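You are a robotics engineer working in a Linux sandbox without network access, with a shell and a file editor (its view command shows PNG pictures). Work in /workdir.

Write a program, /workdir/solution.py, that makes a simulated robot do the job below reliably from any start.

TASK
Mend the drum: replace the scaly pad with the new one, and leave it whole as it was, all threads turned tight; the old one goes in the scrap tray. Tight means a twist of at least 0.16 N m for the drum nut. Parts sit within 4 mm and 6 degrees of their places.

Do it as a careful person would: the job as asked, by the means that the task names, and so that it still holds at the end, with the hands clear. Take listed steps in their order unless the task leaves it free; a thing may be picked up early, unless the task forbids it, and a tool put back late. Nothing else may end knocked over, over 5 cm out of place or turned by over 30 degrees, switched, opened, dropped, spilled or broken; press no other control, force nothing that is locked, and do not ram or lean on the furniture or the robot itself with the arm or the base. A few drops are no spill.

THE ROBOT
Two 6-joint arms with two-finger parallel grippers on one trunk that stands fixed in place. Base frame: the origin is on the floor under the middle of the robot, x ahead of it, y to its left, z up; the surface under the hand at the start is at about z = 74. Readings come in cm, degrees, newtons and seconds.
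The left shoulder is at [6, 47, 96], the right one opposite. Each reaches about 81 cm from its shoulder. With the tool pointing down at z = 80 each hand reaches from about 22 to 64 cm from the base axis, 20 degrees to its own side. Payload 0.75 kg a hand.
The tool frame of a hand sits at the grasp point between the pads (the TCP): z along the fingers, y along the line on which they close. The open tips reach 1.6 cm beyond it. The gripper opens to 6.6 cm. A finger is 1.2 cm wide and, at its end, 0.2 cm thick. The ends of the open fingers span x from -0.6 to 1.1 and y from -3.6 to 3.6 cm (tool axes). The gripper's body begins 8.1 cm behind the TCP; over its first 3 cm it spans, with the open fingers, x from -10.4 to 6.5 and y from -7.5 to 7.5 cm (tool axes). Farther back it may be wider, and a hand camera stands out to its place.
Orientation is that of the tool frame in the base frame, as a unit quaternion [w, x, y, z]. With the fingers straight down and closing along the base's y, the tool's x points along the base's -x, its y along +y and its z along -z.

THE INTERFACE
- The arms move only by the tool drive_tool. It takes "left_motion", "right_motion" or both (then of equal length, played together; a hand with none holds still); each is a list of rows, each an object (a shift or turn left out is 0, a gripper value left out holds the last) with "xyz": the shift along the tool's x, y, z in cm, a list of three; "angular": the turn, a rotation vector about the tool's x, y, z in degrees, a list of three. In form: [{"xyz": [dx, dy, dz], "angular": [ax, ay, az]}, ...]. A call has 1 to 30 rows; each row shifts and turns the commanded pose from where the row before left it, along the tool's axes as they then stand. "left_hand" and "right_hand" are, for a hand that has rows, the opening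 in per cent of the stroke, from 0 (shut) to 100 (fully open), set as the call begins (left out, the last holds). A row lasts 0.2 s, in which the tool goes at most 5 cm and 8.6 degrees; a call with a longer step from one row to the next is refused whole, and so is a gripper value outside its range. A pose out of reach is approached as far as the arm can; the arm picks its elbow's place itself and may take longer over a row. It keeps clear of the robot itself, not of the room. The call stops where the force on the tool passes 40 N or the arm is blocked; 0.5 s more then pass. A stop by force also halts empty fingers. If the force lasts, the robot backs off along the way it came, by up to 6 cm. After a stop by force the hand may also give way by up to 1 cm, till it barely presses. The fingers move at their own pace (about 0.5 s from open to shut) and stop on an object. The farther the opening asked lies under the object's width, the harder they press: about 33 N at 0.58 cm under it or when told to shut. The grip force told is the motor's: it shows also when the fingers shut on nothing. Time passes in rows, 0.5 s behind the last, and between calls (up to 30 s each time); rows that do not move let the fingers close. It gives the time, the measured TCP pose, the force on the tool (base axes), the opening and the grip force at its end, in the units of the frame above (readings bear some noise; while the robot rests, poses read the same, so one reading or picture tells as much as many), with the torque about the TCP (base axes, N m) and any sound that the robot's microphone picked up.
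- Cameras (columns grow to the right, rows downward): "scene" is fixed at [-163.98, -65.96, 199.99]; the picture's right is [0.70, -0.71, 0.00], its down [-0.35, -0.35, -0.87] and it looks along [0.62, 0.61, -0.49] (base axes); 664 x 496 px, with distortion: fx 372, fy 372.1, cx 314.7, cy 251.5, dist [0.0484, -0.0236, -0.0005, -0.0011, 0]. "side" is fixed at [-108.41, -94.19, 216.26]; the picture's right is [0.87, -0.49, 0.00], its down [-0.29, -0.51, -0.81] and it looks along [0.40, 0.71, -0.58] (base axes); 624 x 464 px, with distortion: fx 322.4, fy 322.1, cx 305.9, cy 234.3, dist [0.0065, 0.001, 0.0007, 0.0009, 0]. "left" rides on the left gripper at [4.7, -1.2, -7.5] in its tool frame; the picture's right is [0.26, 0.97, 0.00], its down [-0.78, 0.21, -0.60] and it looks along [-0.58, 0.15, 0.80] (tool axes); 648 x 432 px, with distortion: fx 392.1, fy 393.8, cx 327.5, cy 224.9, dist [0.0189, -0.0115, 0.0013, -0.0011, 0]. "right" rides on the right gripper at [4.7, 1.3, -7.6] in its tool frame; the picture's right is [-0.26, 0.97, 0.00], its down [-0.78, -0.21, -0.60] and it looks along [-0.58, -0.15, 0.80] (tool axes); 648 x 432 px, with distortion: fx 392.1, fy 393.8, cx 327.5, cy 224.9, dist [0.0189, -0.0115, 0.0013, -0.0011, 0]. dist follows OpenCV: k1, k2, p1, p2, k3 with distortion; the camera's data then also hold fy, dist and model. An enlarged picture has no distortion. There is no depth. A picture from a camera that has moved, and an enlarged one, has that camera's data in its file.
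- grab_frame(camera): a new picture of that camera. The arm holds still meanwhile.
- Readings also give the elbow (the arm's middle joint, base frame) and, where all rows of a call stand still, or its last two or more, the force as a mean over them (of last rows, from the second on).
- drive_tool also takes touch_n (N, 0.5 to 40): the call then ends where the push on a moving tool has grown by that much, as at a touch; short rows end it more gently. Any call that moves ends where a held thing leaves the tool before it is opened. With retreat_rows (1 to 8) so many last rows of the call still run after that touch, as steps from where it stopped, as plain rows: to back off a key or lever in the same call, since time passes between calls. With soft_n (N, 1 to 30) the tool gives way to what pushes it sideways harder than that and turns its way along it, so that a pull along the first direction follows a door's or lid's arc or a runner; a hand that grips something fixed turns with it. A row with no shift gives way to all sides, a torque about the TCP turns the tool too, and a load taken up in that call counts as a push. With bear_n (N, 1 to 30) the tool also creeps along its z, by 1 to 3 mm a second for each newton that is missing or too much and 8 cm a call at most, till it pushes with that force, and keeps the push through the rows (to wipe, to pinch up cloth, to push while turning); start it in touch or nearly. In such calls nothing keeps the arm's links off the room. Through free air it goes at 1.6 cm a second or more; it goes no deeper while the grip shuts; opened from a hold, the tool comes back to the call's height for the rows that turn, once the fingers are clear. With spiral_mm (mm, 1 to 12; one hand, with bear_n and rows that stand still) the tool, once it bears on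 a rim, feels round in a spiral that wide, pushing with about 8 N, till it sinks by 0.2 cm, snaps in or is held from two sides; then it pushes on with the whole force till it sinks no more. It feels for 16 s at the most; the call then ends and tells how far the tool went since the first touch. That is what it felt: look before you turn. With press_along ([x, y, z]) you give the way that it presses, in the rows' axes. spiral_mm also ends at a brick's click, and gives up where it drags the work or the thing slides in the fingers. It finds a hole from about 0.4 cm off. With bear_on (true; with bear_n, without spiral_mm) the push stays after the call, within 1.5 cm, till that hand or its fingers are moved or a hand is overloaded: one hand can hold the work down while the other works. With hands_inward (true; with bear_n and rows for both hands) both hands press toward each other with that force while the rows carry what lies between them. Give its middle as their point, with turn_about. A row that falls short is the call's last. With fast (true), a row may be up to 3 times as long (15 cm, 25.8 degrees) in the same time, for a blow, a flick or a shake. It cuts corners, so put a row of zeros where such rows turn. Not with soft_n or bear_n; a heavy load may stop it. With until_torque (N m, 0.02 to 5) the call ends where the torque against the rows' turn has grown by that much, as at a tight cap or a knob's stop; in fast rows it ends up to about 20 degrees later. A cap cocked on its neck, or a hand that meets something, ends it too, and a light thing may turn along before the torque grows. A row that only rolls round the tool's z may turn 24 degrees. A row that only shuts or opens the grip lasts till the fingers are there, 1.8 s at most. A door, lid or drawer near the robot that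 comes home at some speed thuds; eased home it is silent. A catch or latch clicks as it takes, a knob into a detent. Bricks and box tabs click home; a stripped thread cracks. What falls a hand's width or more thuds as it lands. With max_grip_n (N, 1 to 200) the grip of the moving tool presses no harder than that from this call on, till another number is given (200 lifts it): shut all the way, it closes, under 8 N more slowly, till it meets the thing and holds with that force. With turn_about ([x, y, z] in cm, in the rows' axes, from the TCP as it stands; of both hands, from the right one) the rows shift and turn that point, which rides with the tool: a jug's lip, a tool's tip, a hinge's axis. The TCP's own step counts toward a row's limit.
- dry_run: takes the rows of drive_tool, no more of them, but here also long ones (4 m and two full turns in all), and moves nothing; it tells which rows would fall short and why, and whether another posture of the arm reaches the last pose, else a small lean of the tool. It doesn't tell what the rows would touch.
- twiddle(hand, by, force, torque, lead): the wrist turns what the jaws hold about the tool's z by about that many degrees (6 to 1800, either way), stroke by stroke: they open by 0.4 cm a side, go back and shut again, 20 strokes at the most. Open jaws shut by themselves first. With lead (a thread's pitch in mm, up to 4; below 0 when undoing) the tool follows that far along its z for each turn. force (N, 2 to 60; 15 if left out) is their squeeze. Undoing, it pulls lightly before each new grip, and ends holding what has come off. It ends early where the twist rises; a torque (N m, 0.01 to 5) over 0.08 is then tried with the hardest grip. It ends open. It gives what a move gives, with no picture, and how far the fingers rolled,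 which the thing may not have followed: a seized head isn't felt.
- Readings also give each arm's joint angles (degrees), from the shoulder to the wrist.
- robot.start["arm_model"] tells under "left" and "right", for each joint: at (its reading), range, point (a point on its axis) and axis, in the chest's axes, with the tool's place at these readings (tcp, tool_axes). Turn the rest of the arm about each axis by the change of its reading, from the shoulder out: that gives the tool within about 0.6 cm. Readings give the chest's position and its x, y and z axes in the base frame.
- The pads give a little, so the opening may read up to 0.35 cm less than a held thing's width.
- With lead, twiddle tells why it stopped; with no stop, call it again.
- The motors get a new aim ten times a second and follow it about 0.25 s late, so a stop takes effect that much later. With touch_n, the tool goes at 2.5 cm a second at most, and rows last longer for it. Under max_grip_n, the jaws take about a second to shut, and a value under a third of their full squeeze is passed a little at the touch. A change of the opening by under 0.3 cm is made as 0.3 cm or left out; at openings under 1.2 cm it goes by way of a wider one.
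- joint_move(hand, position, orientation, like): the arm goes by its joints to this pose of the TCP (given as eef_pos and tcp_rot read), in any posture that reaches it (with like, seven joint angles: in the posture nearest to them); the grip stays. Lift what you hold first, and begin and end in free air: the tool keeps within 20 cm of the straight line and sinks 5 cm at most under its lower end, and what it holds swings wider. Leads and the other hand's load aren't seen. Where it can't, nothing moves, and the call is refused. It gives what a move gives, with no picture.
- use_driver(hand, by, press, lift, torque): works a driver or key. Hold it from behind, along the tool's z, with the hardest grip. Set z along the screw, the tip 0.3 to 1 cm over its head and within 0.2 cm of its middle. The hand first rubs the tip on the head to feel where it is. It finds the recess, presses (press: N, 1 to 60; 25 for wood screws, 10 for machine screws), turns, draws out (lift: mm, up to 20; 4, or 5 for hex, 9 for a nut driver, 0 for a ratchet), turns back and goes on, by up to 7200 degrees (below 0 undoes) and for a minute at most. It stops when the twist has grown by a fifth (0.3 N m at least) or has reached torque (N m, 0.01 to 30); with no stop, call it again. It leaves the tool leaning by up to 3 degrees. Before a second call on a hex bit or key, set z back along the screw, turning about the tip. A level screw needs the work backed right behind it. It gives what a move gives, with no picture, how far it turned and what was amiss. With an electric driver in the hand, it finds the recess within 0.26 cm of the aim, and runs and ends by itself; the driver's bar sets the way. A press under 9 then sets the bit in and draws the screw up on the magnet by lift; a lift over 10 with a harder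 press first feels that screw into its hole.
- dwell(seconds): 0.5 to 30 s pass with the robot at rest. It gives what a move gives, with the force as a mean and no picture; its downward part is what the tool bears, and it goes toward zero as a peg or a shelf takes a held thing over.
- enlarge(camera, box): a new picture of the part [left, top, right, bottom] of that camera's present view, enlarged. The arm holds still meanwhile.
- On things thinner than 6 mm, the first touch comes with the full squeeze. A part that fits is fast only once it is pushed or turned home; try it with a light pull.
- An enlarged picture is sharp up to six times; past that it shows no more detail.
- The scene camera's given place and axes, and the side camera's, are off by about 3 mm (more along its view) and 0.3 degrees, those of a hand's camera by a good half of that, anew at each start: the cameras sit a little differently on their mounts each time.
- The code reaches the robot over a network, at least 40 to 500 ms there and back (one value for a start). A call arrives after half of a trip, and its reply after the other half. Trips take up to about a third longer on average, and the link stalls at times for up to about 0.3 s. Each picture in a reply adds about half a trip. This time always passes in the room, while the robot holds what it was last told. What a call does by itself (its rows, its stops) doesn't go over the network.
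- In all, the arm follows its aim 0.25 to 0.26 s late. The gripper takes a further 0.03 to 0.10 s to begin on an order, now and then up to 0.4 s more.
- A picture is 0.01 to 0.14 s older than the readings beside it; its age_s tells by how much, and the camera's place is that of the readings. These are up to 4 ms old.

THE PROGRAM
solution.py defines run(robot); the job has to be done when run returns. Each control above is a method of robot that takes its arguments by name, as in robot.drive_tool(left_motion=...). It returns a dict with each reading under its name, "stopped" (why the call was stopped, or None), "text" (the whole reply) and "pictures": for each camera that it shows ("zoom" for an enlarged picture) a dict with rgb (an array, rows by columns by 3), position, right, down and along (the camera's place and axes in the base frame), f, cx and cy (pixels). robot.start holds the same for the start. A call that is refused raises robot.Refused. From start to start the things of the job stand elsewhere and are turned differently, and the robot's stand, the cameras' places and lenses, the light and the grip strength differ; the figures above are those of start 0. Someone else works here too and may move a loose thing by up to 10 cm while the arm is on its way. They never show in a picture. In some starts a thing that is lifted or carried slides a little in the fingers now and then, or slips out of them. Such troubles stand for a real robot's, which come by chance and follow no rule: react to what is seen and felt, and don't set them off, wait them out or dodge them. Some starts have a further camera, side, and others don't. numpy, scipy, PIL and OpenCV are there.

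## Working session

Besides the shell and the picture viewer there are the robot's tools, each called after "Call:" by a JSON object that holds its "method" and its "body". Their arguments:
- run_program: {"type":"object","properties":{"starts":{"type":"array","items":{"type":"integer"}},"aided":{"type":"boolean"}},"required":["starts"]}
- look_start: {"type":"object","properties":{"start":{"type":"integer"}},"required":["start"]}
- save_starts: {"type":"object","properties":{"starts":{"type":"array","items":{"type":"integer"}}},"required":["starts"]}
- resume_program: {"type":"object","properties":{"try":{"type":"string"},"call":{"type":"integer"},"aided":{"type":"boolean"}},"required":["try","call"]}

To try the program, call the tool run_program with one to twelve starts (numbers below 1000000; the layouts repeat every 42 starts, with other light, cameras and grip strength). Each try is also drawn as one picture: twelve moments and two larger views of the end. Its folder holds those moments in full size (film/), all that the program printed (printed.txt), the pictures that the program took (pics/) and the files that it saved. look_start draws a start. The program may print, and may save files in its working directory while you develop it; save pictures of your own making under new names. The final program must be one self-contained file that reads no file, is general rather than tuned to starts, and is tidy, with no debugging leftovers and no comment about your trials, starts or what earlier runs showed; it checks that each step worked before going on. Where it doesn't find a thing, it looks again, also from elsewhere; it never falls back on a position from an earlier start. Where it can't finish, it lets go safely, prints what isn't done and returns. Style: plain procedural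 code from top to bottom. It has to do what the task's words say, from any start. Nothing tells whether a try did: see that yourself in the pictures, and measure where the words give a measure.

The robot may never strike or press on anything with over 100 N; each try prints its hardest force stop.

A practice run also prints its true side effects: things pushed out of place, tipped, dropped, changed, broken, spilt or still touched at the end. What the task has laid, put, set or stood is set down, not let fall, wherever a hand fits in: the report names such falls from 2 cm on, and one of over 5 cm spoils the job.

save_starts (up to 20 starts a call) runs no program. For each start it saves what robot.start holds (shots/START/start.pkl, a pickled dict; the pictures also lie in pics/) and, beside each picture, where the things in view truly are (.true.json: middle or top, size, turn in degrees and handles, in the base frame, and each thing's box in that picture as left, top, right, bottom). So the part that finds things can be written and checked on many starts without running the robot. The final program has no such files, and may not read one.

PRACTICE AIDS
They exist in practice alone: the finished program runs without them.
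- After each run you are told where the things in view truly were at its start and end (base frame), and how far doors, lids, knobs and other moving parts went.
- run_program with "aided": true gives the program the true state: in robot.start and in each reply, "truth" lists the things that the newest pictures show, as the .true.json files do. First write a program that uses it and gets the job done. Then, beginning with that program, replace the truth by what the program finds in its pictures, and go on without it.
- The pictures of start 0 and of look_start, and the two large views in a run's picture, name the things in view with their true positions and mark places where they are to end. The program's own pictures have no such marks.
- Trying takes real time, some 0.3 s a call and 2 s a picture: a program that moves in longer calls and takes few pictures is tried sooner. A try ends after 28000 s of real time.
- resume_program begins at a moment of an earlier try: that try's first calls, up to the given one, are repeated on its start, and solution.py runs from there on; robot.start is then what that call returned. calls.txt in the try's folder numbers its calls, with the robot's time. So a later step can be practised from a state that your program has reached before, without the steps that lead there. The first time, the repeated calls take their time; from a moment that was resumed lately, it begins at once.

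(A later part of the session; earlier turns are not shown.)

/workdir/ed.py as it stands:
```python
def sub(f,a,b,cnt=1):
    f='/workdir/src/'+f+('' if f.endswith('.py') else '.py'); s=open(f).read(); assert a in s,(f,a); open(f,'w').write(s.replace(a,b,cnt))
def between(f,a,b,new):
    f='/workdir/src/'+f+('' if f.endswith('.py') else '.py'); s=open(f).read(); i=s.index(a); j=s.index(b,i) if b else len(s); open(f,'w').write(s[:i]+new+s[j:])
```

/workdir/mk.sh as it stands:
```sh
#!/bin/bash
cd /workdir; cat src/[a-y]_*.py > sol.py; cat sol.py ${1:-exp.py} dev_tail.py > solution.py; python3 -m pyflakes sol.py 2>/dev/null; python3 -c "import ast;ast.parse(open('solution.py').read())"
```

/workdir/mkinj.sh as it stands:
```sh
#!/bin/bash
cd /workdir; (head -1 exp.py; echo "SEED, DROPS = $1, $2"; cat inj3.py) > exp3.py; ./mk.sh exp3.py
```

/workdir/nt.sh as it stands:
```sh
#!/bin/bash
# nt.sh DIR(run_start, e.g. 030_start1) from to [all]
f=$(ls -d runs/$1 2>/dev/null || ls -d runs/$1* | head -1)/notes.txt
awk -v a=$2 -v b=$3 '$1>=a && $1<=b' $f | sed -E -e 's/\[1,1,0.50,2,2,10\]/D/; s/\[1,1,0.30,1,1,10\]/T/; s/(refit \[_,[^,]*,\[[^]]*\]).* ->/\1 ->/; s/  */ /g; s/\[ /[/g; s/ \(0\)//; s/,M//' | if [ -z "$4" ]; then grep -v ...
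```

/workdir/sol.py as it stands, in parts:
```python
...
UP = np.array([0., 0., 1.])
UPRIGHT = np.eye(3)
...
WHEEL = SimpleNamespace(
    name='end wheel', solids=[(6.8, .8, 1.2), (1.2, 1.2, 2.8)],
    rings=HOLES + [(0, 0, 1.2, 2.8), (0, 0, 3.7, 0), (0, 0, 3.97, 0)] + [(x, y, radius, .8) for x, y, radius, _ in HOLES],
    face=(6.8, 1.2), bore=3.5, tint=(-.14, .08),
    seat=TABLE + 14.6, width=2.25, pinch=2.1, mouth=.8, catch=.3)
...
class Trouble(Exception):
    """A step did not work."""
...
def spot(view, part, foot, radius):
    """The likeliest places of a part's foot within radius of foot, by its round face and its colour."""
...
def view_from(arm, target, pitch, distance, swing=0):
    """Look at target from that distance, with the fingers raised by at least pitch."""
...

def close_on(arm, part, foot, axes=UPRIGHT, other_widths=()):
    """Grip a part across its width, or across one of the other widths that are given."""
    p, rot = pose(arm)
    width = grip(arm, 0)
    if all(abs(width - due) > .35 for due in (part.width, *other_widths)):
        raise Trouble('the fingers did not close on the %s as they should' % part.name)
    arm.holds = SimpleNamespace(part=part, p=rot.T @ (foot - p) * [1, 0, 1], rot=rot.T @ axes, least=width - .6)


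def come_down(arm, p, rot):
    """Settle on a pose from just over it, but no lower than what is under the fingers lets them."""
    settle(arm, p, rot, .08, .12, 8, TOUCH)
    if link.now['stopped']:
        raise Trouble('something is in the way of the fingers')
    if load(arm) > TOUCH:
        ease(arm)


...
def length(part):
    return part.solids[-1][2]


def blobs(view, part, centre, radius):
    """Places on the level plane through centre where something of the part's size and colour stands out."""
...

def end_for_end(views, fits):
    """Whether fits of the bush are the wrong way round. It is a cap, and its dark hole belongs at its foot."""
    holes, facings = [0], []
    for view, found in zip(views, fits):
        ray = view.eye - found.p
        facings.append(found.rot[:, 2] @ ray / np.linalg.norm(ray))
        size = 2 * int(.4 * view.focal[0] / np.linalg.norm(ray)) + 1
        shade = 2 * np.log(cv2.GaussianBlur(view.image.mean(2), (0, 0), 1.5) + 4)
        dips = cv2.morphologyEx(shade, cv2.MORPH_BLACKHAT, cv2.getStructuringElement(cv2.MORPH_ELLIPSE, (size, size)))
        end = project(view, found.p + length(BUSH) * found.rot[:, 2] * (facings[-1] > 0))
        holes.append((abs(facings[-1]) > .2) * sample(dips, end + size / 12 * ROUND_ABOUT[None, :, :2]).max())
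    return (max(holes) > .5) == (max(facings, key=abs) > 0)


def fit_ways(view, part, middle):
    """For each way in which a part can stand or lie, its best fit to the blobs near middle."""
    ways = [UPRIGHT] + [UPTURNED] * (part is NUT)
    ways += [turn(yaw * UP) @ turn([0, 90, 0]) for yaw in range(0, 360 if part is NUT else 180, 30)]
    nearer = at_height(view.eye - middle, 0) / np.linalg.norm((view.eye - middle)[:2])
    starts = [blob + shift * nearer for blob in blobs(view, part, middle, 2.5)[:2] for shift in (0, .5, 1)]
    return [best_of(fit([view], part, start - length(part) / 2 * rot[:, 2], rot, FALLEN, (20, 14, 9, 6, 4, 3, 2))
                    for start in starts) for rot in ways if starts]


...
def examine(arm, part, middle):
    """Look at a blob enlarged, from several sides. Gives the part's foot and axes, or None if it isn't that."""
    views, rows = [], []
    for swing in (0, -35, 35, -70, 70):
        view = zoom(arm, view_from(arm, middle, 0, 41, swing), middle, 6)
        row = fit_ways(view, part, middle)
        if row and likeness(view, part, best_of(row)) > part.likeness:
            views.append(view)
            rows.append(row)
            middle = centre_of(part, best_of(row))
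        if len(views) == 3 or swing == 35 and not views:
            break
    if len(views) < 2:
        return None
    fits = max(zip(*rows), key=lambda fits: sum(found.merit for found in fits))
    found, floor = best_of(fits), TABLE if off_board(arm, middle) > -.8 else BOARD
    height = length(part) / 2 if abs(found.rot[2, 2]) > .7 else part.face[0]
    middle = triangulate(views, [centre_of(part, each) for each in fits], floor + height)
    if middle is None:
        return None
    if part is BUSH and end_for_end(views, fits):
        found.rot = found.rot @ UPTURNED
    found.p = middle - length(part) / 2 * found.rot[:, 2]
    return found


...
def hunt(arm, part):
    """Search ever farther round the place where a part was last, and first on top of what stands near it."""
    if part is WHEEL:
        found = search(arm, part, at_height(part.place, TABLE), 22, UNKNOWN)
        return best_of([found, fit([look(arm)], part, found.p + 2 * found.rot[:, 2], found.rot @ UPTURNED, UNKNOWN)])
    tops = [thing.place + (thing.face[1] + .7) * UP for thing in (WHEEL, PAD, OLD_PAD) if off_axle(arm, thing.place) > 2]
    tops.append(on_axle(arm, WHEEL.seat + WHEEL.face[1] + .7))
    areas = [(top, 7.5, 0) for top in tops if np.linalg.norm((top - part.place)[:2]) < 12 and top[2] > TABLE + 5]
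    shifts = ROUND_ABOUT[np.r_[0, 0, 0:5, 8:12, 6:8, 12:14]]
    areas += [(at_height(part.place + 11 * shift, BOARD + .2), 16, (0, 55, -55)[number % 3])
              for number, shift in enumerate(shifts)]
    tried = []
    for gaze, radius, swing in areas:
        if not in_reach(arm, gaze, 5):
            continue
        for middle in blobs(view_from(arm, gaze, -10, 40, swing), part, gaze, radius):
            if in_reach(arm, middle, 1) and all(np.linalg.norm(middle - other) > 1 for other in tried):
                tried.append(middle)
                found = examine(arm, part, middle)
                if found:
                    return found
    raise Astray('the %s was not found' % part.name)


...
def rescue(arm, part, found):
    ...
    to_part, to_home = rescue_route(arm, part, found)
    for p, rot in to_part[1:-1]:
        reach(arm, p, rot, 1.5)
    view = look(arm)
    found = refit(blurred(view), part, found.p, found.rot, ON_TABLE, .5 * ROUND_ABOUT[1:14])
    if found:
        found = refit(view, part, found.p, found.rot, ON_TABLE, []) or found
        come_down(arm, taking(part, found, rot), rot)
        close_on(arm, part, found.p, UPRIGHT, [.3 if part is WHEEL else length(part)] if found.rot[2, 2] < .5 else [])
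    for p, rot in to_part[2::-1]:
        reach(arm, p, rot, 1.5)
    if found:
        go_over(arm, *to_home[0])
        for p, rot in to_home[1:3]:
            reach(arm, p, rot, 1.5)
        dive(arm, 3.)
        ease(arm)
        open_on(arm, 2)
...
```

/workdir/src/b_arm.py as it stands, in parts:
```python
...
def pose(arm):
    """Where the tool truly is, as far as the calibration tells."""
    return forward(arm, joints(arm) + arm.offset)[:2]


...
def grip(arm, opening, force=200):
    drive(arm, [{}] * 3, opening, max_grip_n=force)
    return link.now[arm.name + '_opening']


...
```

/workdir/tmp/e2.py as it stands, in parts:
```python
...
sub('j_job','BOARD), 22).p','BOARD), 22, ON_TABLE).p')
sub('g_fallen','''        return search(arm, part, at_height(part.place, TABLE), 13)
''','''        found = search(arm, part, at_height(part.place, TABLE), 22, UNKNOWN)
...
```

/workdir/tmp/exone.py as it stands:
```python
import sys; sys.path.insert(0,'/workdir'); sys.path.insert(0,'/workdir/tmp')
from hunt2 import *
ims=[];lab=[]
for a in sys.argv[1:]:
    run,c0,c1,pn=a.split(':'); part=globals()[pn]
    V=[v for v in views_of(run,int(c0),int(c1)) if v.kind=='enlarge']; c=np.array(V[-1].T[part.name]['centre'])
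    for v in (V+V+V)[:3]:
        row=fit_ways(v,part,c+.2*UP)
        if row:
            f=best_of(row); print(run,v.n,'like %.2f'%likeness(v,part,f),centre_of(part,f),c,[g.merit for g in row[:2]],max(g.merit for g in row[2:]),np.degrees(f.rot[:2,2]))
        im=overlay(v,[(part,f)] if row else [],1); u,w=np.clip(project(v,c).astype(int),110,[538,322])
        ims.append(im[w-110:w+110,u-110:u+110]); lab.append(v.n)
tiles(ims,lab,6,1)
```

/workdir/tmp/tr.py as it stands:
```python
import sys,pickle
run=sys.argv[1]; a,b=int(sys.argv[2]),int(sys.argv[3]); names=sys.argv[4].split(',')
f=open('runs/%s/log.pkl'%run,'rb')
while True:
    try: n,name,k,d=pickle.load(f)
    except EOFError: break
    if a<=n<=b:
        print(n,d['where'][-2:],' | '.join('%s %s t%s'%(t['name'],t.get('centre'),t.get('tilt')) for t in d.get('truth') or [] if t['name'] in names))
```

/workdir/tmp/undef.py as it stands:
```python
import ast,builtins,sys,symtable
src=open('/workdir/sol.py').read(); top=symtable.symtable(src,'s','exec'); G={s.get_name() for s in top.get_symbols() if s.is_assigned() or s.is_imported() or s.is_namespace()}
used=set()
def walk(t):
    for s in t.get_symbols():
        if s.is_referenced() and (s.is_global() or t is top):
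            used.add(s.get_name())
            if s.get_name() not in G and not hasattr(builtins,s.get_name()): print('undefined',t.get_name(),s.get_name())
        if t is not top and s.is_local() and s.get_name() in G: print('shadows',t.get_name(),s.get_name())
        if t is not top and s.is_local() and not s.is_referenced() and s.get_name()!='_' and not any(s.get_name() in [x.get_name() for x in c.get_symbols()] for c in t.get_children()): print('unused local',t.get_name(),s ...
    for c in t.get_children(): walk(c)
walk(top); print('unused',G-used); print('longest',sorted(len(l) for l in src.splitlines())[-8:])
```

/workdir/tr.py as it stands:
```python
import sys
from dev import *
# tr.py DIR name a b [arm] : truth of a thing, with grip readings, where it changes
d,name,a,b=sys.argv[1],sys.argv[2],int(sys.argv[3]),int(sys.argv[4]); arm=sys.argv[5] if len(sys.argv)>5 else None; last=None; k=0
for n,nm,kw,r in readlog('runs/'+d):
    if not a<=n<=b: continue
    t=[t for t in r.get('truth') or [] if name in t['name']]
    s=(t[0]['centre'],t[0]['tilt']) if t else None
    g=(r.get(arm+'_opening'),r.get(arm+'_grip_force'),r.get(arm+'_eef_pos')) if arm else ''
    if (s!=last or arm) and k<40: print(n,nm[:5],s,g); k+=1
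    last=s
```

View /workdir/tmp/m.png

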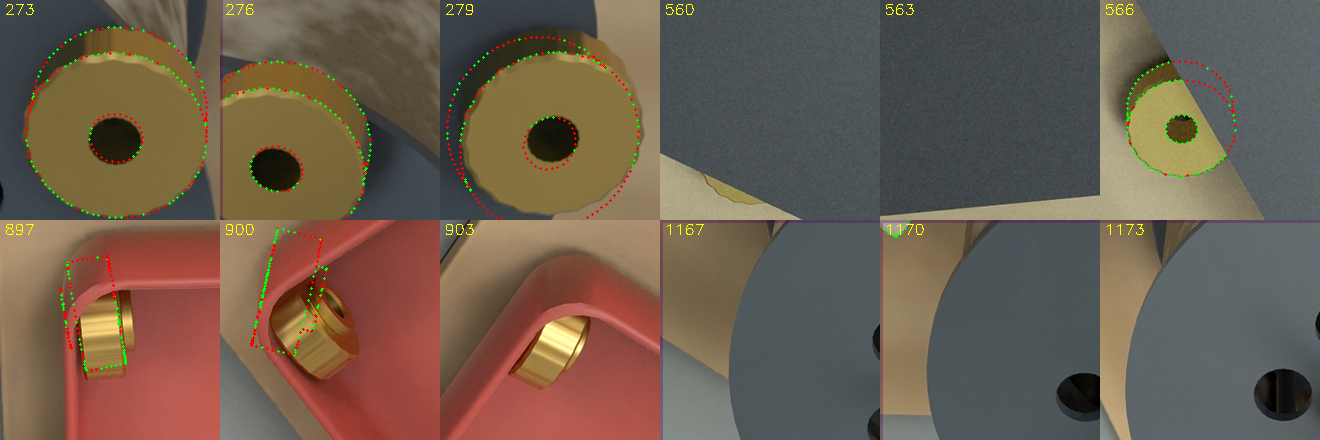

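```bash
cd /workdir && python3 - <<'EOF'
from ed import *
sub('g_fallen','''def end_for_end(''','''def candidates(view, part, centre, radius):
    """Where a part's middle may be: at the best round face, or at one of the blobs."""
    half = part.face[1] / 2 * UP
    return np.vstack([spot(view, part, centre - half, radius)[:1] + half, blobs(view, part, centre, radius)])


def end_for_end(''')
sub('g_fallen','for blob in blobs(view, part, middle, 2.5)[:2] for','for place in candidates(view, part, middle, 2.5)[:3] for')
sub('g_fallen','starts = [blob + shift','starts = [place + shift')
sub('g_fallen','its best fit to the blobs near middle','its best fit near middle')
sub('g_fallen','for middle in blobs(view_from(','for middle in candidates(view_from(')
sub('g_fallen','np.linalg.norm((top - part.place)[:2]) < 12 and','np.linalg.norm((top - part.place)[:2]) < 20 and')
sub('g_fallen','"""Look at a blob enlarged,','"""Look at a place enlarged,')
sub('g_fallen',"or None if it isn't that.","or None if it isn't there.")
sub('g_fallen','''        close_on(arm, part, found.p, UPRIGHT, [.3 if part is WHEEL else length(part)] if found.rot[2, 2] < .5 else [])
''','''        askew = (.3, .3) if part is WHEEL else (min(length(part), part.width), np.hypot(length(part), part.width))
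        close_on(arm, part, found.p, UPRIGHT, askew if found.rot[2, 2] < .5 else None)
''')
between('f_parts','def close_on(','def come_down(','''def close_on(arm, part, foot, axes=UPRIGHT, widths=None):
    """Grip a part across its width, or across any width in the range that is given."""
    p, rot = pose(arm)
    width, (least, most) = grip(arm, 0), widths or (part.width, part.width)
    if not least - .35 < width < most + .35:
        raise Trouble('the fingers did not close on the %s as they should' % part.name)
    arm.holds = SimpleNamespace(part=part, p=rot.T @ (foot - p) * [1, 0, 1], rot=rot.T @ axes, least=width - .6)


''')
EOF
grep -h "grip \[.*,0\]" runs/06[12]*/notes.txt | awk '$0 ~ /-> 0\./' | head; ./mkinj.sh 11 6; python3 tmp/undef.py | grep undefined;  python3 tmp/exone.py 064_start120:685:692:COLLAR 064_start119:890:1040:BUSH
```

```text
  32  514.9    grip [left,0] -> 0.40 (1) 32.80
  96  616.9    grip [left,0] -> 0.22 (1) 32.80
 471 1244.7    grip [left,0] -> 0.29 (1) 33.40
064_start120 687 like 0.81 [ 36.92 -24.57  75.65] [ 36.5 -24.7  76.1] [np.int64(76), np.int64(-17)] -4 [-0.84 -0.05]
064_start120 690 like 0.81 [ 36.9  -24.66  75.64] [ 36.5 -24.7  76.1] [np.int64(66), np.int64(-15)] -11 [-1.01  0.27]
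064_start120 687 like 0.81 [ 36.92 -24.57  75.65] [ 36.5 -24.7  76.1] [np.int64(76), np.int64(-17)] -4 [-0.84 -0.05]
```

Call:
{"method": "run_program", "body": {"starts": [120,122,119,126,127,128,129,130,131,132,133,134], "aided": true}}

```text
start 120: the program ran to its end; ended at 1240 s after 938 calls; force stops 0; side effects: none; picture: runs/065_start120/film.png
truly, at the start (base frame, cm): new pad middle [37.0, 29.6, 81.2], turned 82.0 degrees; end wheel middle [36.5, -1.0, 90.0], turned -90.0 degrees; drum nut middle [36.5, -1.0, 93.1], turned -90.0 degrees; axle bush middle [36.5, -1.0, 95.0], turned -90.0 degrees; scaly pad middle [36.5, -1.0, 83.4], turned -90.0 degrees; scrap top [36.0, -27.5, 75.6], turned -90.0 degrees; drum cage middle [36.5, -1.0, 85.5], turned -90.0 degrees; drum kit board middle [32.0, -1.0, 75.5], turned -90.0 degrees; scrap tray middle [36.0, -27.5, 76.9], turned -90.0 degrees
truly, at the end (base frame, cm): new pad middle [37.0, 29.6, 81.2], turned 82.0 degrees; end wheel middle [36.5, -0.9, 90.0], turned -88.0 degrees; thrust collar middle [40.5, -44.5, 74.5], turned -107.0 degrees; drum nut middle [32.9, -46.1, 74.7], turned -111.0 degrees; axle bush middle [32.4, -52.2, 74.9], turned 62.0 degrees; scaly pad middle [36.5, -1.0, 83.4], turned -88.0 degrees; scrap top [36.0, -27.5, 75.6], turned -90.0 degrees; scrap tray middle [36.0, -27.5, 76.9], turned -90.0 degrees; drum leaflet middle [67.4, -27.3, 87.3], turned -105.0 degrees
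240 bush [34.7, -42.5, 74.9] t0 ok 49 
307 bush [32.5, -41.1, 74.9] t90 ok 91 
418 collar [39.0, -24.7, 76.1] t0 ok 45 
477 collar [36.5, -11.8, 76.2] t90 ok 155 
650 nut [35.8, -11.6, 75.9] t0 ok 97 
769 nut [36.0, -4.6, 90.5] t180 ok 169 
calls 938 clock 1240.2 cpu 69

start 122: the program ran to its end; ended at 851 s after 655 calls; force stops 0; side effects: none; picture: runs/065_start122/film.png
truly, at the start (base frame, cm): new pad middle [36.5, 14.0, 81.2], turned -132.0 degrees; end wheel middle [36.5, -6.0, 90.0], turned -90.0 degrees; thrust collar middle [36.5, -6.0, 91.9], turned -90.0 degrees; drum nut middle [36.5, -6.0, 93.1], turned -90.0 degrees; axle bush middle [36.5, -6.0, 95.0], turned -90.0 degrees; scaly pad middle [36.5, -6.0, 83.4], turned -90.0 degrees; scrap top [36.0, -32.5, 75.6], turned -90.0 degrees; drum cage middle [36.5, -6.0, 85.5], turned -90.0 degrees; drum kit board middle [32.0, -6.0, 75.5], turned -90.0 degrees; scrap tray middle [36.0, -32.5, 76.9], turned -90.0 degrees
truly, at the end (base frame, cm): new pad middle [36.5, 14.0, 81.2], turned -132.0 degrees; end wheel middle [36.6, -6.0, 90.0], turned -88.0 degrees; thrust collar middle [37.1, -51.0, 74.5], turned 155.0 degrees; drum nut middle [33.2, -64.6, 74.7], turned 45.0 degrees; axle bush middle [48.4, -48.9, 74.9], turned -177.0 degrees; scaly pad middle [36.5, -6.0, 83.4], turned -88.0 degrees; scrap top [36.0, -32.4, 75.6], turned -89.0 degrees; scrap tray middle [36.0, -32.4, 76.9], turned -89.0 degrees; drum leaflet middle [68.3, -33.5, 87.3], turned -104.0 degrees
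223 collar [36.8, -32.7, 76.1] t0 ok 42 
279 collar [36.5, -26.2, 76.1] t0 ok 46 
345 collar [36.5, -17.7, 75.7] t0 ok 93 
473 nut [47.0, -43.5, 75.9] t0 ok 50 
540 bush [34.3, -52.6, 74.9] t0 ok 44 
614 collar [33.3, -36.1, 76.1] t0 ok 41 
calls 655 clock 850.9 cpu 48

start 119: the program ran to its end; ended at 1293 s after 983 calls; force stops 0; side effects: none; picture: runs/065_start119/film.png
truly, at the start (base frame, cm): new pad middle [33.9, 37.5, 81.2], turned 37.0 degrees; end wheel middle [36.5, 9.0, 90.0], turned -90.0 degrees; thrust collar middle [36.5, 9.0, 91.9], turned -90.0 degrees; drum nut middle [36.5, 9.0, 93.1], turned -90.0 degrees; scaly pad middle [36.5, 9.0, 83.4], turned -90.0 degrees; scrap top [36.0, -17.5, 75.6], turned -90.0 degrees; drum cage middle [36.5, 9.0, 85.5], turned -90.0 degrees; drum kit board middle [32.0, 9.0, 75.5], turned -90.0 degrees; scrap tray middle [36.0, -17.5, 76.9], turned -90.0 degrees
truly, at the end (base frame, cm): new pad middle [33.9, 37.5, 81.2], turned 37.0 degrees; end wheel middle [36.5, 9.0, 90.0], turned -87.0 degrees; thrust collar middle [31.5, 39.5, 76.2], turned -150.0 degrees; drum nut middle [36.4, 62.0, 74.7], turned 102.0 degrees; axle bush middle [33.8, 39.6, 76.0], turned -28.0 degrees; scaly pad middle [36.5, 9.0, 83.4], turned -88.0 degrees; scrap top [36.0, -17.5, 75.6], turned -90.0 degrees; drum cage middle [36.5, 9.0, 85.5], turned -88.0 degrees; drum kit board middle [32.0, 9.0, 75.5], turned -90.0 degrees; scrap tray middle [36.0, -17.5, 76.9], turned -90.0 degrees
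237 bush [36.1, 22.4, 76.1] t0 ok 150 
402 bush [33.9, 39.5, 76.1] t90 FAIL deferred -> [33.9, 39.5, 76.1] 276 Left for later: the  was not found
713 collar [37.1, 30.0, 75.7] t0 ok 104 
real slip the thrust collar slipped out of the fingers
831 collar [30.4, 67.8, 74.5] t179 ok 46 
892 collar [41.0, 67.4, 74.5] t180 ok 42 
947 collar [31.5, 39.5, 76.2] t90 FAIL deferred -> [31.5, 39.5, 76.2] 36 Left for later: the  was not found
calls 983 clock 1293.2 cpu 102

start 126: the program ran to its end; ended at 1681 s after 1163 calls; force stops 0; side effects: none; picture: runs/065_start126/film.png
truly, at the start (base frame, cm): new pad middle [49.1, 24.1, 81.2], turned -151.0 degrees; end wheel middle [41.5, -6.0, 90.0], turned -90.0 degrees; scaly pad middle [41.5, -6.0, 83.4], turned -90.0 degrees; scrap top [41.0, -32.5, 75.6], turned -90.0 degrees; drum cage middle [41.5, -6.0, 85.5], turned -90.0 degrees; drum kit board middle [37.0, -6.0, 75.5], turned -90.0 degrees; scrap tray middle [41.0, -32.5, 76.9], turned -90.0 degrees
truly, at the end (base frame, cm): new pad middle [49.1, 24.1, 81.2], turned -152.0 degrees; end wheel middle [41.5, -5.9, 90.0], turned -87.0 degrees; thrust collar middle [40.9, -50.5, 74.5], turned 16.0 degrees; drum nut middle [33.2, -50.7, 74.7], turned 105.0 degrees; axle bush middle [32.8, -56.9, 74.9], turned -159.0 degrees; scaly pad middle [41.5, -6.0, 83.4], turned -87.0 degrees; scrap top [41.1, -32.8, 75.6], turned -90.0 degrees; scrap tray middle [41.1, -32.8, 76.9], turned -90.0 degrees; drum leaflet middle [70.1, -36.6, 87.3], turned -104.0 degrees
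262 collar [36.6, -47.6, 74.5] t0 ok 45 
331 nut [39.2, -32.3, 76.3] t0 ok 340  slipped out of the fingers
689 collar [39.5, -19.4, 75.7] t0 ok 101 
807 nut [31.3, -62.7, 74.7] t0 ok 48 
871 collar [36.5, -54.9, 75.0] t90 ok 93 
987 nut [40.2, -10.9, 90.5] t180 ok 176 
calls 1163 clock 1680.8 cpu 112

start 127: the program ran to its end; ended at 1623 s after 1058 calls; force stops 0; side effects: none; picture: runs/065_start127/film.png
truly, at the start (base frame, cm): new pad middle [35.4, 11.8, 81.2], turned -90.0 degrees; end wheel middle [36.5, -6.0, 90.0], turned -90.0 degrees; thrust collar middle [36.5, -6.0, 91.9], turned -90.0 degrees; drum nut middle [36.5, -6.0, 93.1], turned -90.0 degrees; axle bush middle [36.5, -6.0, 95.0], turned -90.0 degrees; scaly pad middle [36.5, -6.0, 83.4], turned -90.0 degrees; scrap top [36.0, -32.5, 75.6], turned -90.0 degrees; drum cage middle [36.5, -6.0, 85.5], turned -90.0 degrees; drum kit board middle [32.0, -6.0, 75.5], turned -90.0 degrees; scrap tray middle [36.0, -32.5, 76.9], turned -90.0 degrees
truly, at the end (base frame, cm): new pad middle [35.4, 11.8, 81.2], turned -90.0 degrees; end wheel middle [36.4, -6.0, 90.0], turned -88.0 degrees; thrust collar middle [38.2, -51.7, 74.5], turned -83.0 degrees; drum nut middle [33.6, -64.4, 74.7], turned 124.0 degrees; axle bush middle [52.2, -47.3, 74.9], turned -16.0 degrees; scaly pad middle [36.3, -6.0, 83.4], turned -88.0 degrees; scrap top [36.0, -32.5, 75.6], turned -90.0 degrees; scrap tray middle [36.0, -32.5, 76.9], turned -90.0 degrees; cover nut middle [37.0, -38.5, 52.8], turned -90.0 degrees; drum leaflet middle [66.0, -37.0, 87.3], turned -74.0 degrees; blue terminal plug middle [33.0, -32.0, 53.5], turned -90.0 degrees; control cover middle [49.5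, -31.5, 55.3], turned -90.0 degrees
238 nut [35.7, -38.5, 76.3] t0 ok 97 
352 collar [38.0, -9.5, 90.3] t0 ok 95 
460 bush [46.0, -12.9, 76.1] t90 ok 237 
713 collar [42.6, -11.4, 75.7] t180 ok 115 
844 collar [35.8, -41.9, 79.2] t180 ok 40 
903 nut [35.0, -23.1, 79.4] t0 ok 155  slipped out of the fingers
calls 1058 clock 1622.4 cpu 89

start 128: the program ran to its end; ended at 1171 s after 882 calls; force stops 0; side effects: none; picture: runs/065_start128/film.png
truly, at the start (base frame, cm): new pad middle [31.6, 13.1, 81.2], turned -7.0 degrees; end wheel middle [36.5, -6.0, 90.0], turned -90.0 degrees; thrust collar middle [36.5, -6.0, 91.9], turned -90.0 degrees; drum nut middle [36.5, -6.0, 93.1], turned -90.0 degrees; axle bush middle [36.5, -6.0, 95.0], turned -90.0 degrees; scaly pad middle [36.5, -6.0, 83.4], turned -90.0 degrees; scrap top [36.0, -32.5, 75.6], turned -90.0 degrees; drum cage middle [36.5, -6.0, 85.5], turned -90.0 degrees; drum kit board middle [32.0, -6.0, 75.5], turned -90.0 degrees; scrap tray middle [36.0, -32.5, 76.9], turned -90.0 degrees
truly, at the end (base frame, cm): new pad middle [31.6, 13.1, 81.2], turned -7.0 degrees; end wheel middle [36.5, -6.0, 90.0], turned -88.0 degrees; thrust collar middle [31.1, -65.3, 74.5], turned 166.0 degrees; drum nut middle [32.5, -51.0, 74.7], turned -29.0 degrees; axle bush middle [29.7, -58.7, 74.9], turned -139.0 degrees; scaly pad middle [36.5, -6.0, 83.4], turned -88.0 degrees; scrap top [35.9, -32.7, 75.6], turned -90.0 degrees; scrap tray middle [35.9, -32.7, 76.9], turned -90.0 degrees; drum leaflet middle [66.0, -36.0, 87.3], turned -99.0 degrees
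241 nut [36.1, -8.7, 90.5] t0 ok 102 
363 bush [35.6, -10.1, 90.7] t0 ok 94 
474 collar [43.4, -21.2, 75.7] t0 ok 106 
597 nut [33.5, -30.3, 76.3] t0 ok 51 
670 collar [42.4, -28.6, 76.1] t0 ok 100 
787 collar [35.0, -18.7, 75.7] t0 ok 95 
calls 882 clock 1171.0 cpu 61

start 129: the program ran to its end; ended at 1026 s after 742 calls; force stops 0; side effects: dr nut on the floor; dr nut was dropped, not set down; picture: runs/065_start129/film.png
truly, at the start (base frame, cm): new pad middle [41.5, 21.0, 81.2], turned -139.0 degrees; end wheel middle [41.5, 4.0, 90.0], turned -90.0 degrees; thrust collar middle [41.5, 4.0, 91.9], turned -90.0 degrees; drum nut middle [41.5, 4.0, 93.1], turned -90.0 degrees; axle bush middle [41.5, 4.0, 95.0], turned -90.0 degrees; scaly pad middle [41.5, 4.0, 83.4], turned -90.0 degrees; scrap top [41.0, -22.5, 75.6], turned -90.0 degrees; drum cage middle [41.5, 4.0, 85.5], turned -90.0 degrees; drum kit board middle [37.0, 4.0, 75.5], turned -90.0 degrees; scrap tray middle [41.0, -22.5, 76.9], turned -90.0 degrees
truly, at the end (base frame, cm): new pad middle [41.9, 20.7, 81.2], turned -142.0 degrees; end wheel middle [41.5, 4.1, 90.0], turned -87.0 degrees; thrust collar middle [33.3, 56.1, 74.5], turned 164.0 degrees; axle bush middle [40.2, 64.3, 74.9], turned 158.0 degrees; scaly pad middle [41.5, 4.0, 83.4], turned -87.0 degrees; scrap top [41.0, -22.5, 75.6], turned -90.0 degrees; scrap tray middle [41.0, -22.5, 76.9], turned -90.0 degrees
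256 nut [37.2, 41.6, 75.9] t0 ok 43 
317 bush [39.8, 28.1, 76.4] t53 ok 147 
real slip the drum nut slipped out of the fingers
474 nut [30.9, 99.6, 12.8] t70 FAIL deferred -> [-52.3, 95.7, 0.7] 35 Left for later: the  was not found
524 collar [40.1, 9.4, 90.3] t0 FAIL deferred -> [33.3, 56.1, 74.5] 73 Left for later: the  lies where it cannot be gripped
Mishap: the axle bush lies where it cannot be gripped
Mishap: the axle bush lies where it cannot be gripped
Mishap: the axle bush lies where it cannot be gripped
Mishap: the axle bush lies where it cannot be gripped
Mishap: the axle bush lies where it cannot be gripped
Mishap: the axle bush lies where it cannot be gripped
Mishap: the axle bush lies where it cannot be gripped
Mishap: the axle bush lies where it cannot be gripped
LOST before axle bush the axle bush lies where it cannot be gripped
calls 742 clock 1025.9 cpu 63

start 130: the program ran to its end; ended at 1419 s after 889 calls; force stops 0; side effects: none; picture: runs/065_start130/film.png
truly, at the start (base frame, cm): new pad middle [39.0, 31.8, 81.2], turned 137.0 degrees; end wheel middle [36.5, 4.0, 90.0], turned -90.0 degrees; drum nut middle [36.5, 4.0, 93.1], turned -90.0 degrees; axle bush middle [36.5, 4.0, 95.0], turned -90.0 degrees; scaly pad middle [36.5, 4.0, 83.4], turned -90.0 degrees; scrap top [36.0, -22.5, 75.6], turned -90.0 degrees; drum cage middle [36.5, 4.0, 85.5], turned -90.0 degrees; drum kit board middle [32.0, 4.0, 75.5], turned -90.0 degrees; scrap tray middle [36.0, -22.5, 76.9], turned -90.0 degrees
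truly, at the end (base frame, cm): 
238 nut [36.6, 36.8, 87.9] t0 ok 47 
299 bush [34.2, 44.2, 74.9] t180 ok 141 
455 bush [34.6, 29.2, 88.1] t0 ok 45 
517 nut [37.0, 15.0, 75.9] t180 ok 165 
699 collar [36.5, 7.1, 90.3] t180 ok 91 
806 bush [30.7, 64.4, 74.9] t0 FAIL deferred -> [36.3, 11.4, 76.3] 83 Left for later: the  lies where it cannot be gripped
calls 889 clock 1418.7 cpu 73

start 131: the program ran to its end; ended at 1531 s after 1203 calls; force stops 1, the hardest at 40 N; side effects: none; picture: runs/065_start131/film.png
truly, at the start (base frame, cm): new pad middle [37.8, 19.9, 81.2], turned -21.0 degrees; end wheel middle [36.5, -1.0, 90.0], turned -90.0 degrees; drum nut middle [36.5, -1.0, 93.1], turned -90.0 degrees; axle bush middle [36.5, -1.0, 95.0], turned -90.0 degrees; scaly pad middle [36.5, -1.0, 83.4], turned -90.0 degrees; scrap top [36.0, -27.5, 75.6], turned -90.0 degrees; drum cage middle [36.5, -1.0, 85.5], turned -90.0 degrees; drum kit board middle [32.0, -1.0, 75.5], turned -90.0 degrees; scrap tray middle [36.0, -27.5, 76.9], turned -90.0 degrees
truly, at the end (base frame, cm): new pad middle [37.8, 19.9, 81.2], turned -21.0 degrees; end wheel middle [36.5, -1.0, 90.0], turned -88.0 degrees; thrust collar middle [37.4, -46.7, 74.5], turned 16.0 degrees; drum nut middle [36.2, -59.7, 74.7], turned -48.0 degrees; scaly pad middle [36.5, -1.0, 83.4], turned -87.0 degrees; scrap top [36.0, -27.5, 75.6], turned -90.0 degrees; drum leaflet middle [69.3, -26.5, 87.3], turned -74.0 degrees; scrap tray middle [36.0, -27.5, 76.9], turned -90.0 degrees
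253 bush [36.7, -35.7, 76.4] t90 ok 250 
519 collar [41.6, -14.6, 75.7] t0 ok 97 
635 bush [33.2, -42.4, 74.9] t90 ok 89 
738 bush [53.2, -36.0, 74.9] t90 ok 205 
958 bush [35.5, -9.6, 76.1] t0 ok 112 
1086 bush [50.9, -4.1, 74.9] t90 FAIL deferred -> [50.9, -4.1, 74.9] 117 Left for later: the  was not found
calls 1203 clock 1530.6 cpu 82

start 132: the program ran to its end; ended at 1454 s after 877 calls; force stops 0; side effects: none; picture: runs/065_start132/film.png
truly, at the start (base frame, cm): new pad middle [44.2, 25.9, 81.2], turned 71.0 degrees; end wheel middle [36.5, -1.0, 90.0], turned -90.0 degrees; thrust collar middle [36.5, -1.0, 91.9], turned -90.0 degrees; drum nut middle [36.5, -1.0, 93.1], turned -90.0 degrees; axle bush middle [36.5, -1.0, 95.0], turned -90.0 degrees; scaly pad middle [36.5, -1.0, 83.4], turned -90.0 degrees; scrap top [36.0, -27.5, 75.6], turned -90.0 degrees; drum cage middle [36.5, -1.0, 85.5], turned -90.0 degrees; scrap tray middle [36.0, -27.5, 76.9], turned -90.0 degrees; drum kit board middle [32.0, -1.0, 75.5], turned -90.0 degrees
truly, at the end (base frame, cm): new pad middle [44.2, 25.9, 81.2], turned 71.0 degrees; end wheel middle [36.5, -1.0, 90.0], turned -88.0 degrees; thrust collar middle [36.9, -48.2, 74.5], turned 61.0 degrees; drum nut middle [35.3, -60.1, 74.7], turned -62.0 degrees; axle bush middle [40.9, -45.1, 74.9], turned -85.0 degrees; scaly pad middle [36.5, -1.0, 83.4], turned -87.0 degrees; scrap top [36.0, -27.5, 75.6], turned -90.0 degrees; scrap tray middle [36.0, -27.5, 76.9], turned -90.0 degrees; drum leaflet middle [66.3, -29.7, 87.3], turned -80.0 degrees; drum cage middle [36.5, -1.0, 85.5], turned -87.0 degrees
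263 bush [37.7, -3.4, 90.6] t88 ok 203 
480 bush [38.3, -43.2, 74.9] t90 ok 99 
594 collar [40.8, -13.2, 75.7] t0 ok 102 
712 collar [36.9, -31.0, 76.1] t0 ok 45 
774 collar [37.9, -41.0, 74.5] t180 ok 43 
830 bush [32.8, -41.1, 74.9] t0 ok 47 
calls 877 clock 1453.4 cpu 47

start 133: the program ran to its end; ended at 1140 s after 678 calls; force stops 0; side effects: none; picture: runs/065_start133/film.png
truly, at the start (base frame, cm): new pad middle [35.6, 22.2, 81.2], turned 77.0 degrees; end wheel middle [41.5, 4.0, 90.0], turned -90.0 degrees; drum nut middle [41.5, 4.0, 93.1], turned -90.0 degrees; scaly pad middle [41.5, 4.0, 83.4], turned -90.0 degrees; scrap top [41.0, -22.5, 75.6], turned -90.0 degrees; drum cage middle [41.5, 4.0, 85.5], turned -90.0 degrees; drum kit board middle [37.0, 4.0, 75.5], turned -90.0 degrees; scrap tray middle [41.0, -22.5, 76.9], turned -90.0 degrees
truly, at the end (base frame, cm): new pad middle [35.5, 22.1, 81.2], turned 77.0 degrees; end wheel middle [41.5, 4.1, 90.0], turned -86.0 degrees; drum nut middle [41.6, 13.5, 75.9], turned -82.0 degrees; axle bush middle [26.6, 4.7, 76.1], turned 89.0 degrees; scaly pad middle [41.6, 4.1, 83.4], turned -87.0 degrees; scrap top [41.0, -22.5, 75.6], turned -90.0 degrees; drum cage middle [41.5, 4.0, 85.5], turned -87.0 degrees; drum kit board middle [37.0, 4.0, 75.5], turned -90.0 degrees; scrap tray middle [41.0, -22.5, 76.9], turned -90.0 degrees
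Mishap: the drum nut slipped out of the fingers
271 nut [40.4, 24.7, 87.9] t0 ok 46 
330 nut [41.6, 13.5, 75.9] t0 FAIL deferred -> [41.6, 13.5, 75.9] 50 Left for later: the  lies where it cannot be gripped
397 bush [38.1, 26.2, 88.1] t0 ok 43 
456 collar [33.2, 20.5, 75.7] t180 FAIL deferred -> [33.2, 20.5, 75.7] 37 Left for later: the  was not found
508 bush [40.2, 66.0, 74.9] t90 ok 94 
616 bush [26.6, 4.7, 76.1] t90 FAIL deferred -> [26.6, 4.7, 76.1] 62 Left for later: the  lies where it cannot be gripped
calls 678 clock 1139.9 cpu 58

start 134: the program ran to its end; ended at 2184 s after 1261 calls; force stops 0; side effects: dr nut on the floor; dr bush on the floor; picture: runs/065_start134/film.png
truly, at the start (base frame, cm): new pad middle [47.4, 37.5, 81.2], turned -123.0 degrees; end wheel middle [41.5, 4.0, 90.0], turned -90.0 degrees; drum nut middle [41.5, 4.0, 93.1], turned -90.0 degrees; axle bush middle [41.5, 4.0, 95.0], turned -90.0 degrees; scaly pad middle [41.5, 4.0, 83.4], turned -90.0 degrees; scrap top [41.0, -22.5, 75.6], turned -90.0 degrees; drum cage middle [41.5, 4.0, 85.5], turned -90.0 degrees; drum kit board middle [37.0, 4.0, 75.5], turned -90.0 degrees; scrap tray middle [41.0, -22.5, 76.9], turned -90.0 degrees
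truly, at the end (base frame, cm): new pad middle [47.4, 37.5, 81.2], turned -123.0 degrees; end wheel middle [41.5, 3.9, 90.0], turned -87.0 degrees; scaly pad middle [41.5, 4.0, 83.4], turned -87.0 degrees; scrap top [41.0, -22.5, 75.6], turned -90.0 degrees; scrap tray middle [41.0, -22.5, 76.9], turned -90.0 degrees; drum leaflet middle [70.1, -24.3, 87.3], turned -91.0 degrees
259 bush [35.7, 35.5, 76.1] t0 ok 72 
345 collar [39.3, 25.0, 75.7] t0 ok 78  slipped out of the fingers
437 collar [40.1, 20.7, 75.7] t0 ok 52 
505 nut [30.8, 92.5, 0.7] t180 FAIL deferred -> [30.8, 92.5, 0.7] 74 Left for later: the  was not found
Mishap: the thrust collar was not found
Mishap: the thrust collar was not found
Mishap: the thrust collar was not found
Mishap: the thrust collar was not found
Mishap: the thrust collar was not found
Mishap: the thrust collar was not found
Mishap: the thrust collar was not found
Mishap: the thrust collar was not found
LOST before thrust collar the thrust collar was not found
real slip the axle bush slipped out of the fingers
867 bush [23.3, 45.8, 74.9] t90 FAIL deferred -> [39.4, 89.3, 0.9] 394  slipped out of the fingers | Left for later: the  was not found
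calls 1261 clock 2182.2 cpu 128
```

```bash
cd /workdir; u(){ awk '{k=$0; sub(/^[0-9]+ \[[^]]*\]/,"",k); if (k!=p && k!=" ") print; p=k}'; }; echo == 129; ./nt.sh 065_start129 462 640 | grep -v "choose_places" | cut -c1-140 | head -40; echo == 130; ./nt.sh 065_start130 806 889 | grep -v "choose_places" | cut -c1-140 | head -30; python3 tmp/tr.py 065_start130 800 889 "axle bush" | u
```

```text
== 129
 462 649.5 ease [left] -> None (3) [40.34 64.74 76.47] load 0.1
 464 652.3 set_down -> None (15) 
 464 652.3 park -> None (146) 
 466 653.6 locate [_,drum nut,[34.75 63.23 73.83],3] -> <[34.8 63.19 73.81] t[-0.8 -0.5] seen 1.00 sup 0.81> drum nut [34.6, 62.8, 74.7] t0
 467 655.1 hover -> None (1) 
 468 655.1 refit [_,drum nut,[34.8 63.19 73.81] -> <[34.66 63.16 73.91] t[-1.6 -0.5] seen 1.00 sup 0.73> drum nut [34.6, 62.8, 74.7] t0
 471 659.3 grip [left,0] -> 2.70 (1) 33.10
 471 659.3 pinch -> None (3) 
 473 661.1 refit [_,drum nut,[34.99 63.47 78.16] -> <[35.08 63.58 77.99] t[-0.7 -0.5] seen 0.68 sup 0.59> drum nut [34.7, 63.0, 79.1] t0
 473 661.1 see_held [left,_] -> None [0.27 0.06 2.25] [-8.8 -0.2]
 473 661.1 pick_up -> None (9) 
 474 661.1 !! ['heard: thud, thud', 'stopped in row 7 (left hand): the held thing left the tool; the commanded pose is now the measured one'
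 474 663.5 x travel Trouble('the drum nut slipped out of the fingers')
 474 663.5 INJECT drum nut
 475 663.5 !! ['heard: thud']
 475 664.7 free_hand -> None (1) 
 509 723.8 x hunt Astray('the drum nut was not found')
 509 723.8 x pick_up Astray('the drum nut was not found')
 509 723.8 park -> None (34) 
 511 726.9 locate [_,thrust collar,[38.4 49.5 73.98],3] -> <[38.39 49.49 73.94] t[-0.8 -0.3] seen 1.00 sup 0.75> thrust collar [38.1, 49.1, 
 512 728.4 hover -> None (1) 
 513 728.4 refit [_,thrust collar,[38.39 49.49 73.94] -> <[38.37 49.47 73.99] t[-1.2 -0. ] seen 1.00 sup 0.71> thrust collar [38.1, 49.1, 74
 517 734.4 grip [left,0] -> 2.05 (1) 32.40
 517 734.4 pinch -> None (4) 
 519 736.2 refit [_,thrust collar,[38.44 49.48 78.13] -> <[38.48 49.51 78.16] t[-0.5 -0.2] seen 0.66 sup 0.75> thrust collar [38.2, 49.1, 78
 519 736.2 see_held [left,_] -> None [0.35 0.02 1.87] [-9. -0.4]
 519 736.2 pick_up -> None (10) 
 524 750.0 INJECT thrust collar
 525 750.9 free_hand -> None (1) 
 542 769.5 examine -> <[40.75 9.84 89.67] t[-0.6 0.6] seen 1.00 sup 0.84> (9) 
 542 769.5 hunt -> <[40.75 9.84 89.67] t[-0.6 0.6] seen 1.00 sup 0.84> (13) 
 552 788.1 refit [_,thrust collar,[40.75 9.84 89.67] -> <[40.62 9.83 89.7 ] t[-0.6 0.5] seen 1.00 sup 0.87> thrust collar [40.1, 9.4, 90.3] 
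 552 788.1 refit [_,thrust collar,[40.62 9.83 89.7 ] -> <[40.63 9.83 89.86] t[-0.5 0.1] seen 1.00 sup 0.95> thrust collar [40.1, 9.4, 90.3] 
 556 794.1 grip [left,0] -> 2.05 (1) 33.00
 574 822.5 dive [left,3.00] -> False (10) [33.66 55.81 75.81] load 2.8
 576 824.6 ease [left] -> None (2) [33.64 55.79 75.82] load 0.3
 580 832.1 rescue -> None (38) 
 592 843.6 examine -> <[33.39 56.47 74. ] t[-1. -0.9] seen 1.00 sup 0.90> (9) 
 592 843.6 hunt -> <[33.39 56.47 74. ] t[-1. -0.9] seen 1.00 sup 0.90> (12) 
 597 851.1 x rescue Astray('the thrust collar lies where it cannot be gripped')
== 130
 806 1307.7 INJECT axle bush
 807 1308.7 free_hand -> None (1) 
 822 1327.1 examine -> None (9) 
 831 1338.0 examine -> None (9) 
 840 1349.8 examine -> None (9) 
 849 1361.4 examine -> None (9) 
 860 1374.3 examine -> None (9) 
 869 1385.8 examine -> None (9) 
 883 1404.6 examine -> <[36.43 11.69 77.22] t[5.6 -17.6] seen 1.00 sup 0.98> (12) 
 883 1404.6 hunt -> <[36.43 11.69 77.22] t[5.6 -17.6] seen 1.00 sup 0.98> (72) 
 889 1418.7 x rescue Astray('the axle bush lies where it cannot be gripped')
 889 1418.7 x pick_up Astray('the axle bush lies where it cannot be gripped')
 889 1418.7 park -> None (82) 
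818 ['hunt', 'examine'] axle bush [36.3, 11.4, 76.3] t161
836 ['hunt', 'examine'] axle bush [36.3, 11.4, 76.3] t161
842 ['hunt', 'examine'] axle bush [36.3, 11.4, 76.3] t161
851 ['pick_up', 'hunt'] axle bush [36.3, 11.4, 76.3] t161
```

```bash
cd /workdir && u(){ awk '{k=$0; sub(/^[0-9]+ \[[^]]*\]/,"",k); if (k!=p && k!=" ") print; p=k}'; }; python3 tmp/tr.py 065_start134 495 600 "drum nut,thrust collar" | u | head; python3 tmp/tr.py 065_start134 850 1261 "axle bush" | u | grep -v dive | tail -14;  python3 tmp/tr.py 065_start129 462 480 "drum nut" | u; ./nt.sh 065_start134 575 640 | cut -c1-140 | head -20
```

```text
495 ['pinch', 'settle'] thrust collar [36.5, 52.7, 74.5] t0 | drum nut [34.7, 62.7, 74.7] t0
498 ['pinch', 'grip'] thrust collar [36.5, 52.7, 74.5] t0 | drum nut [34.7, 62.6, 74.7] t0
499 ['pick_up', 'travel'] thrust collar [36.5, 52.7, 74.5] t0 | drum nut [34.6, 62.8, 78.9] t1
501 ['travel'] thrust collar [36.5, 52.7, 74.5] t0 | drum nut [34.9, 62.5, 100.7] t1
502 ['travel'] thrust collar [36.5, 52.7, 74.5] t0 | drum nut [41.7, 4.6, 98.5] t3
503 ['travel'] thrust collar [36.5, 52.7, 74.5] t0 | drum nut [37.4, 42.7, 99.4] t1
504 [] thrust collar [31.4, 82.0, 51.5] t12 | drum nut [35.4, 69.3, 75.5] t112
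505 [] thrust collar [-27.7, 112.2, 0.5] t0 | drum nut [30.8, 92.5, 0.7] t180
515 ['hunt', 'examine'] drum nut [30.8, 92.5, 0.7] t180
555 ['pick_up', 'hunt'] thrust collar [-27.7, 112.2, 0.5] t0 | drum nut [30.8, 92.5, 0.7] t180
850 ['pick_up', 'hunt'] axle bush [31.3, 56.4, 74.9] t0
864 ['pick_up', 'travel'] axle bush [31.7, 56.4, 79.3] t1
866 ['travel'] axle bush [31.5, 56.6, 100.1] t1
867 ['travel'] axle bush [23.3, 45.8, 74.9] t90
917 ['rescue', 'grip'] axle bush [23.3, 45.8, 74.9] t88
918 ['rescue', 'travel'] axle bush [25.7, 44.8, 81.4] t88
919 ['rescue', 'travel'] axle bush [25.4, 44.4, 98.0] t88
920 ['rescue', 'travel'] axle bush [22.4, 45.8, 98.0] t75
921 ['rescue', 'travel'] axle bush [22.5, 45.9, 100.7] t75
922 ['rescue', 'travel'] axle bush [64.4, 72.1, 70.3] t113
923 ['free_hand', 'travel'] axle bush [35.0, 86.6, 1.2] t53
924 ['choose_places', 'travel'] axle bush [39.4, 89.3, 0.9] t90
462 ['let_go', 'ease'] drum nut [34.6, 62.8, 74.7] t0
472 ['pick_up', 'travel'] drum nut [34.7, 63.0, 79.1] t0
474 ['travel'] drum nut [30.9, 99.6, 12.8] t70
475 ['free_hand', 'travel'] drum nut [-49.7, 99.5, 2.1] t60
476 ['choose_places', 'travel'] drum nut [-52.3, 95.7, 0.7] t180
 579 968.2 x hunt Astray('the drum nut was not found')
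 579 968.2 x pick_up Astray('the drum nut was not found')
 579 968.2 park -> None (73) 
 582 976.0 locate [_,thrust collar,[36.84 52.61 73.98],3] -> None thrust collar [-27.7, 112.2, 0.5] t0
 615 1049.3 x hunt Astray('the thrust collar was not found')
 615 1049.3 x pick_up Astray('the thrust collar was not found')
 617 1052.9 free_hand -> None (2) 
```

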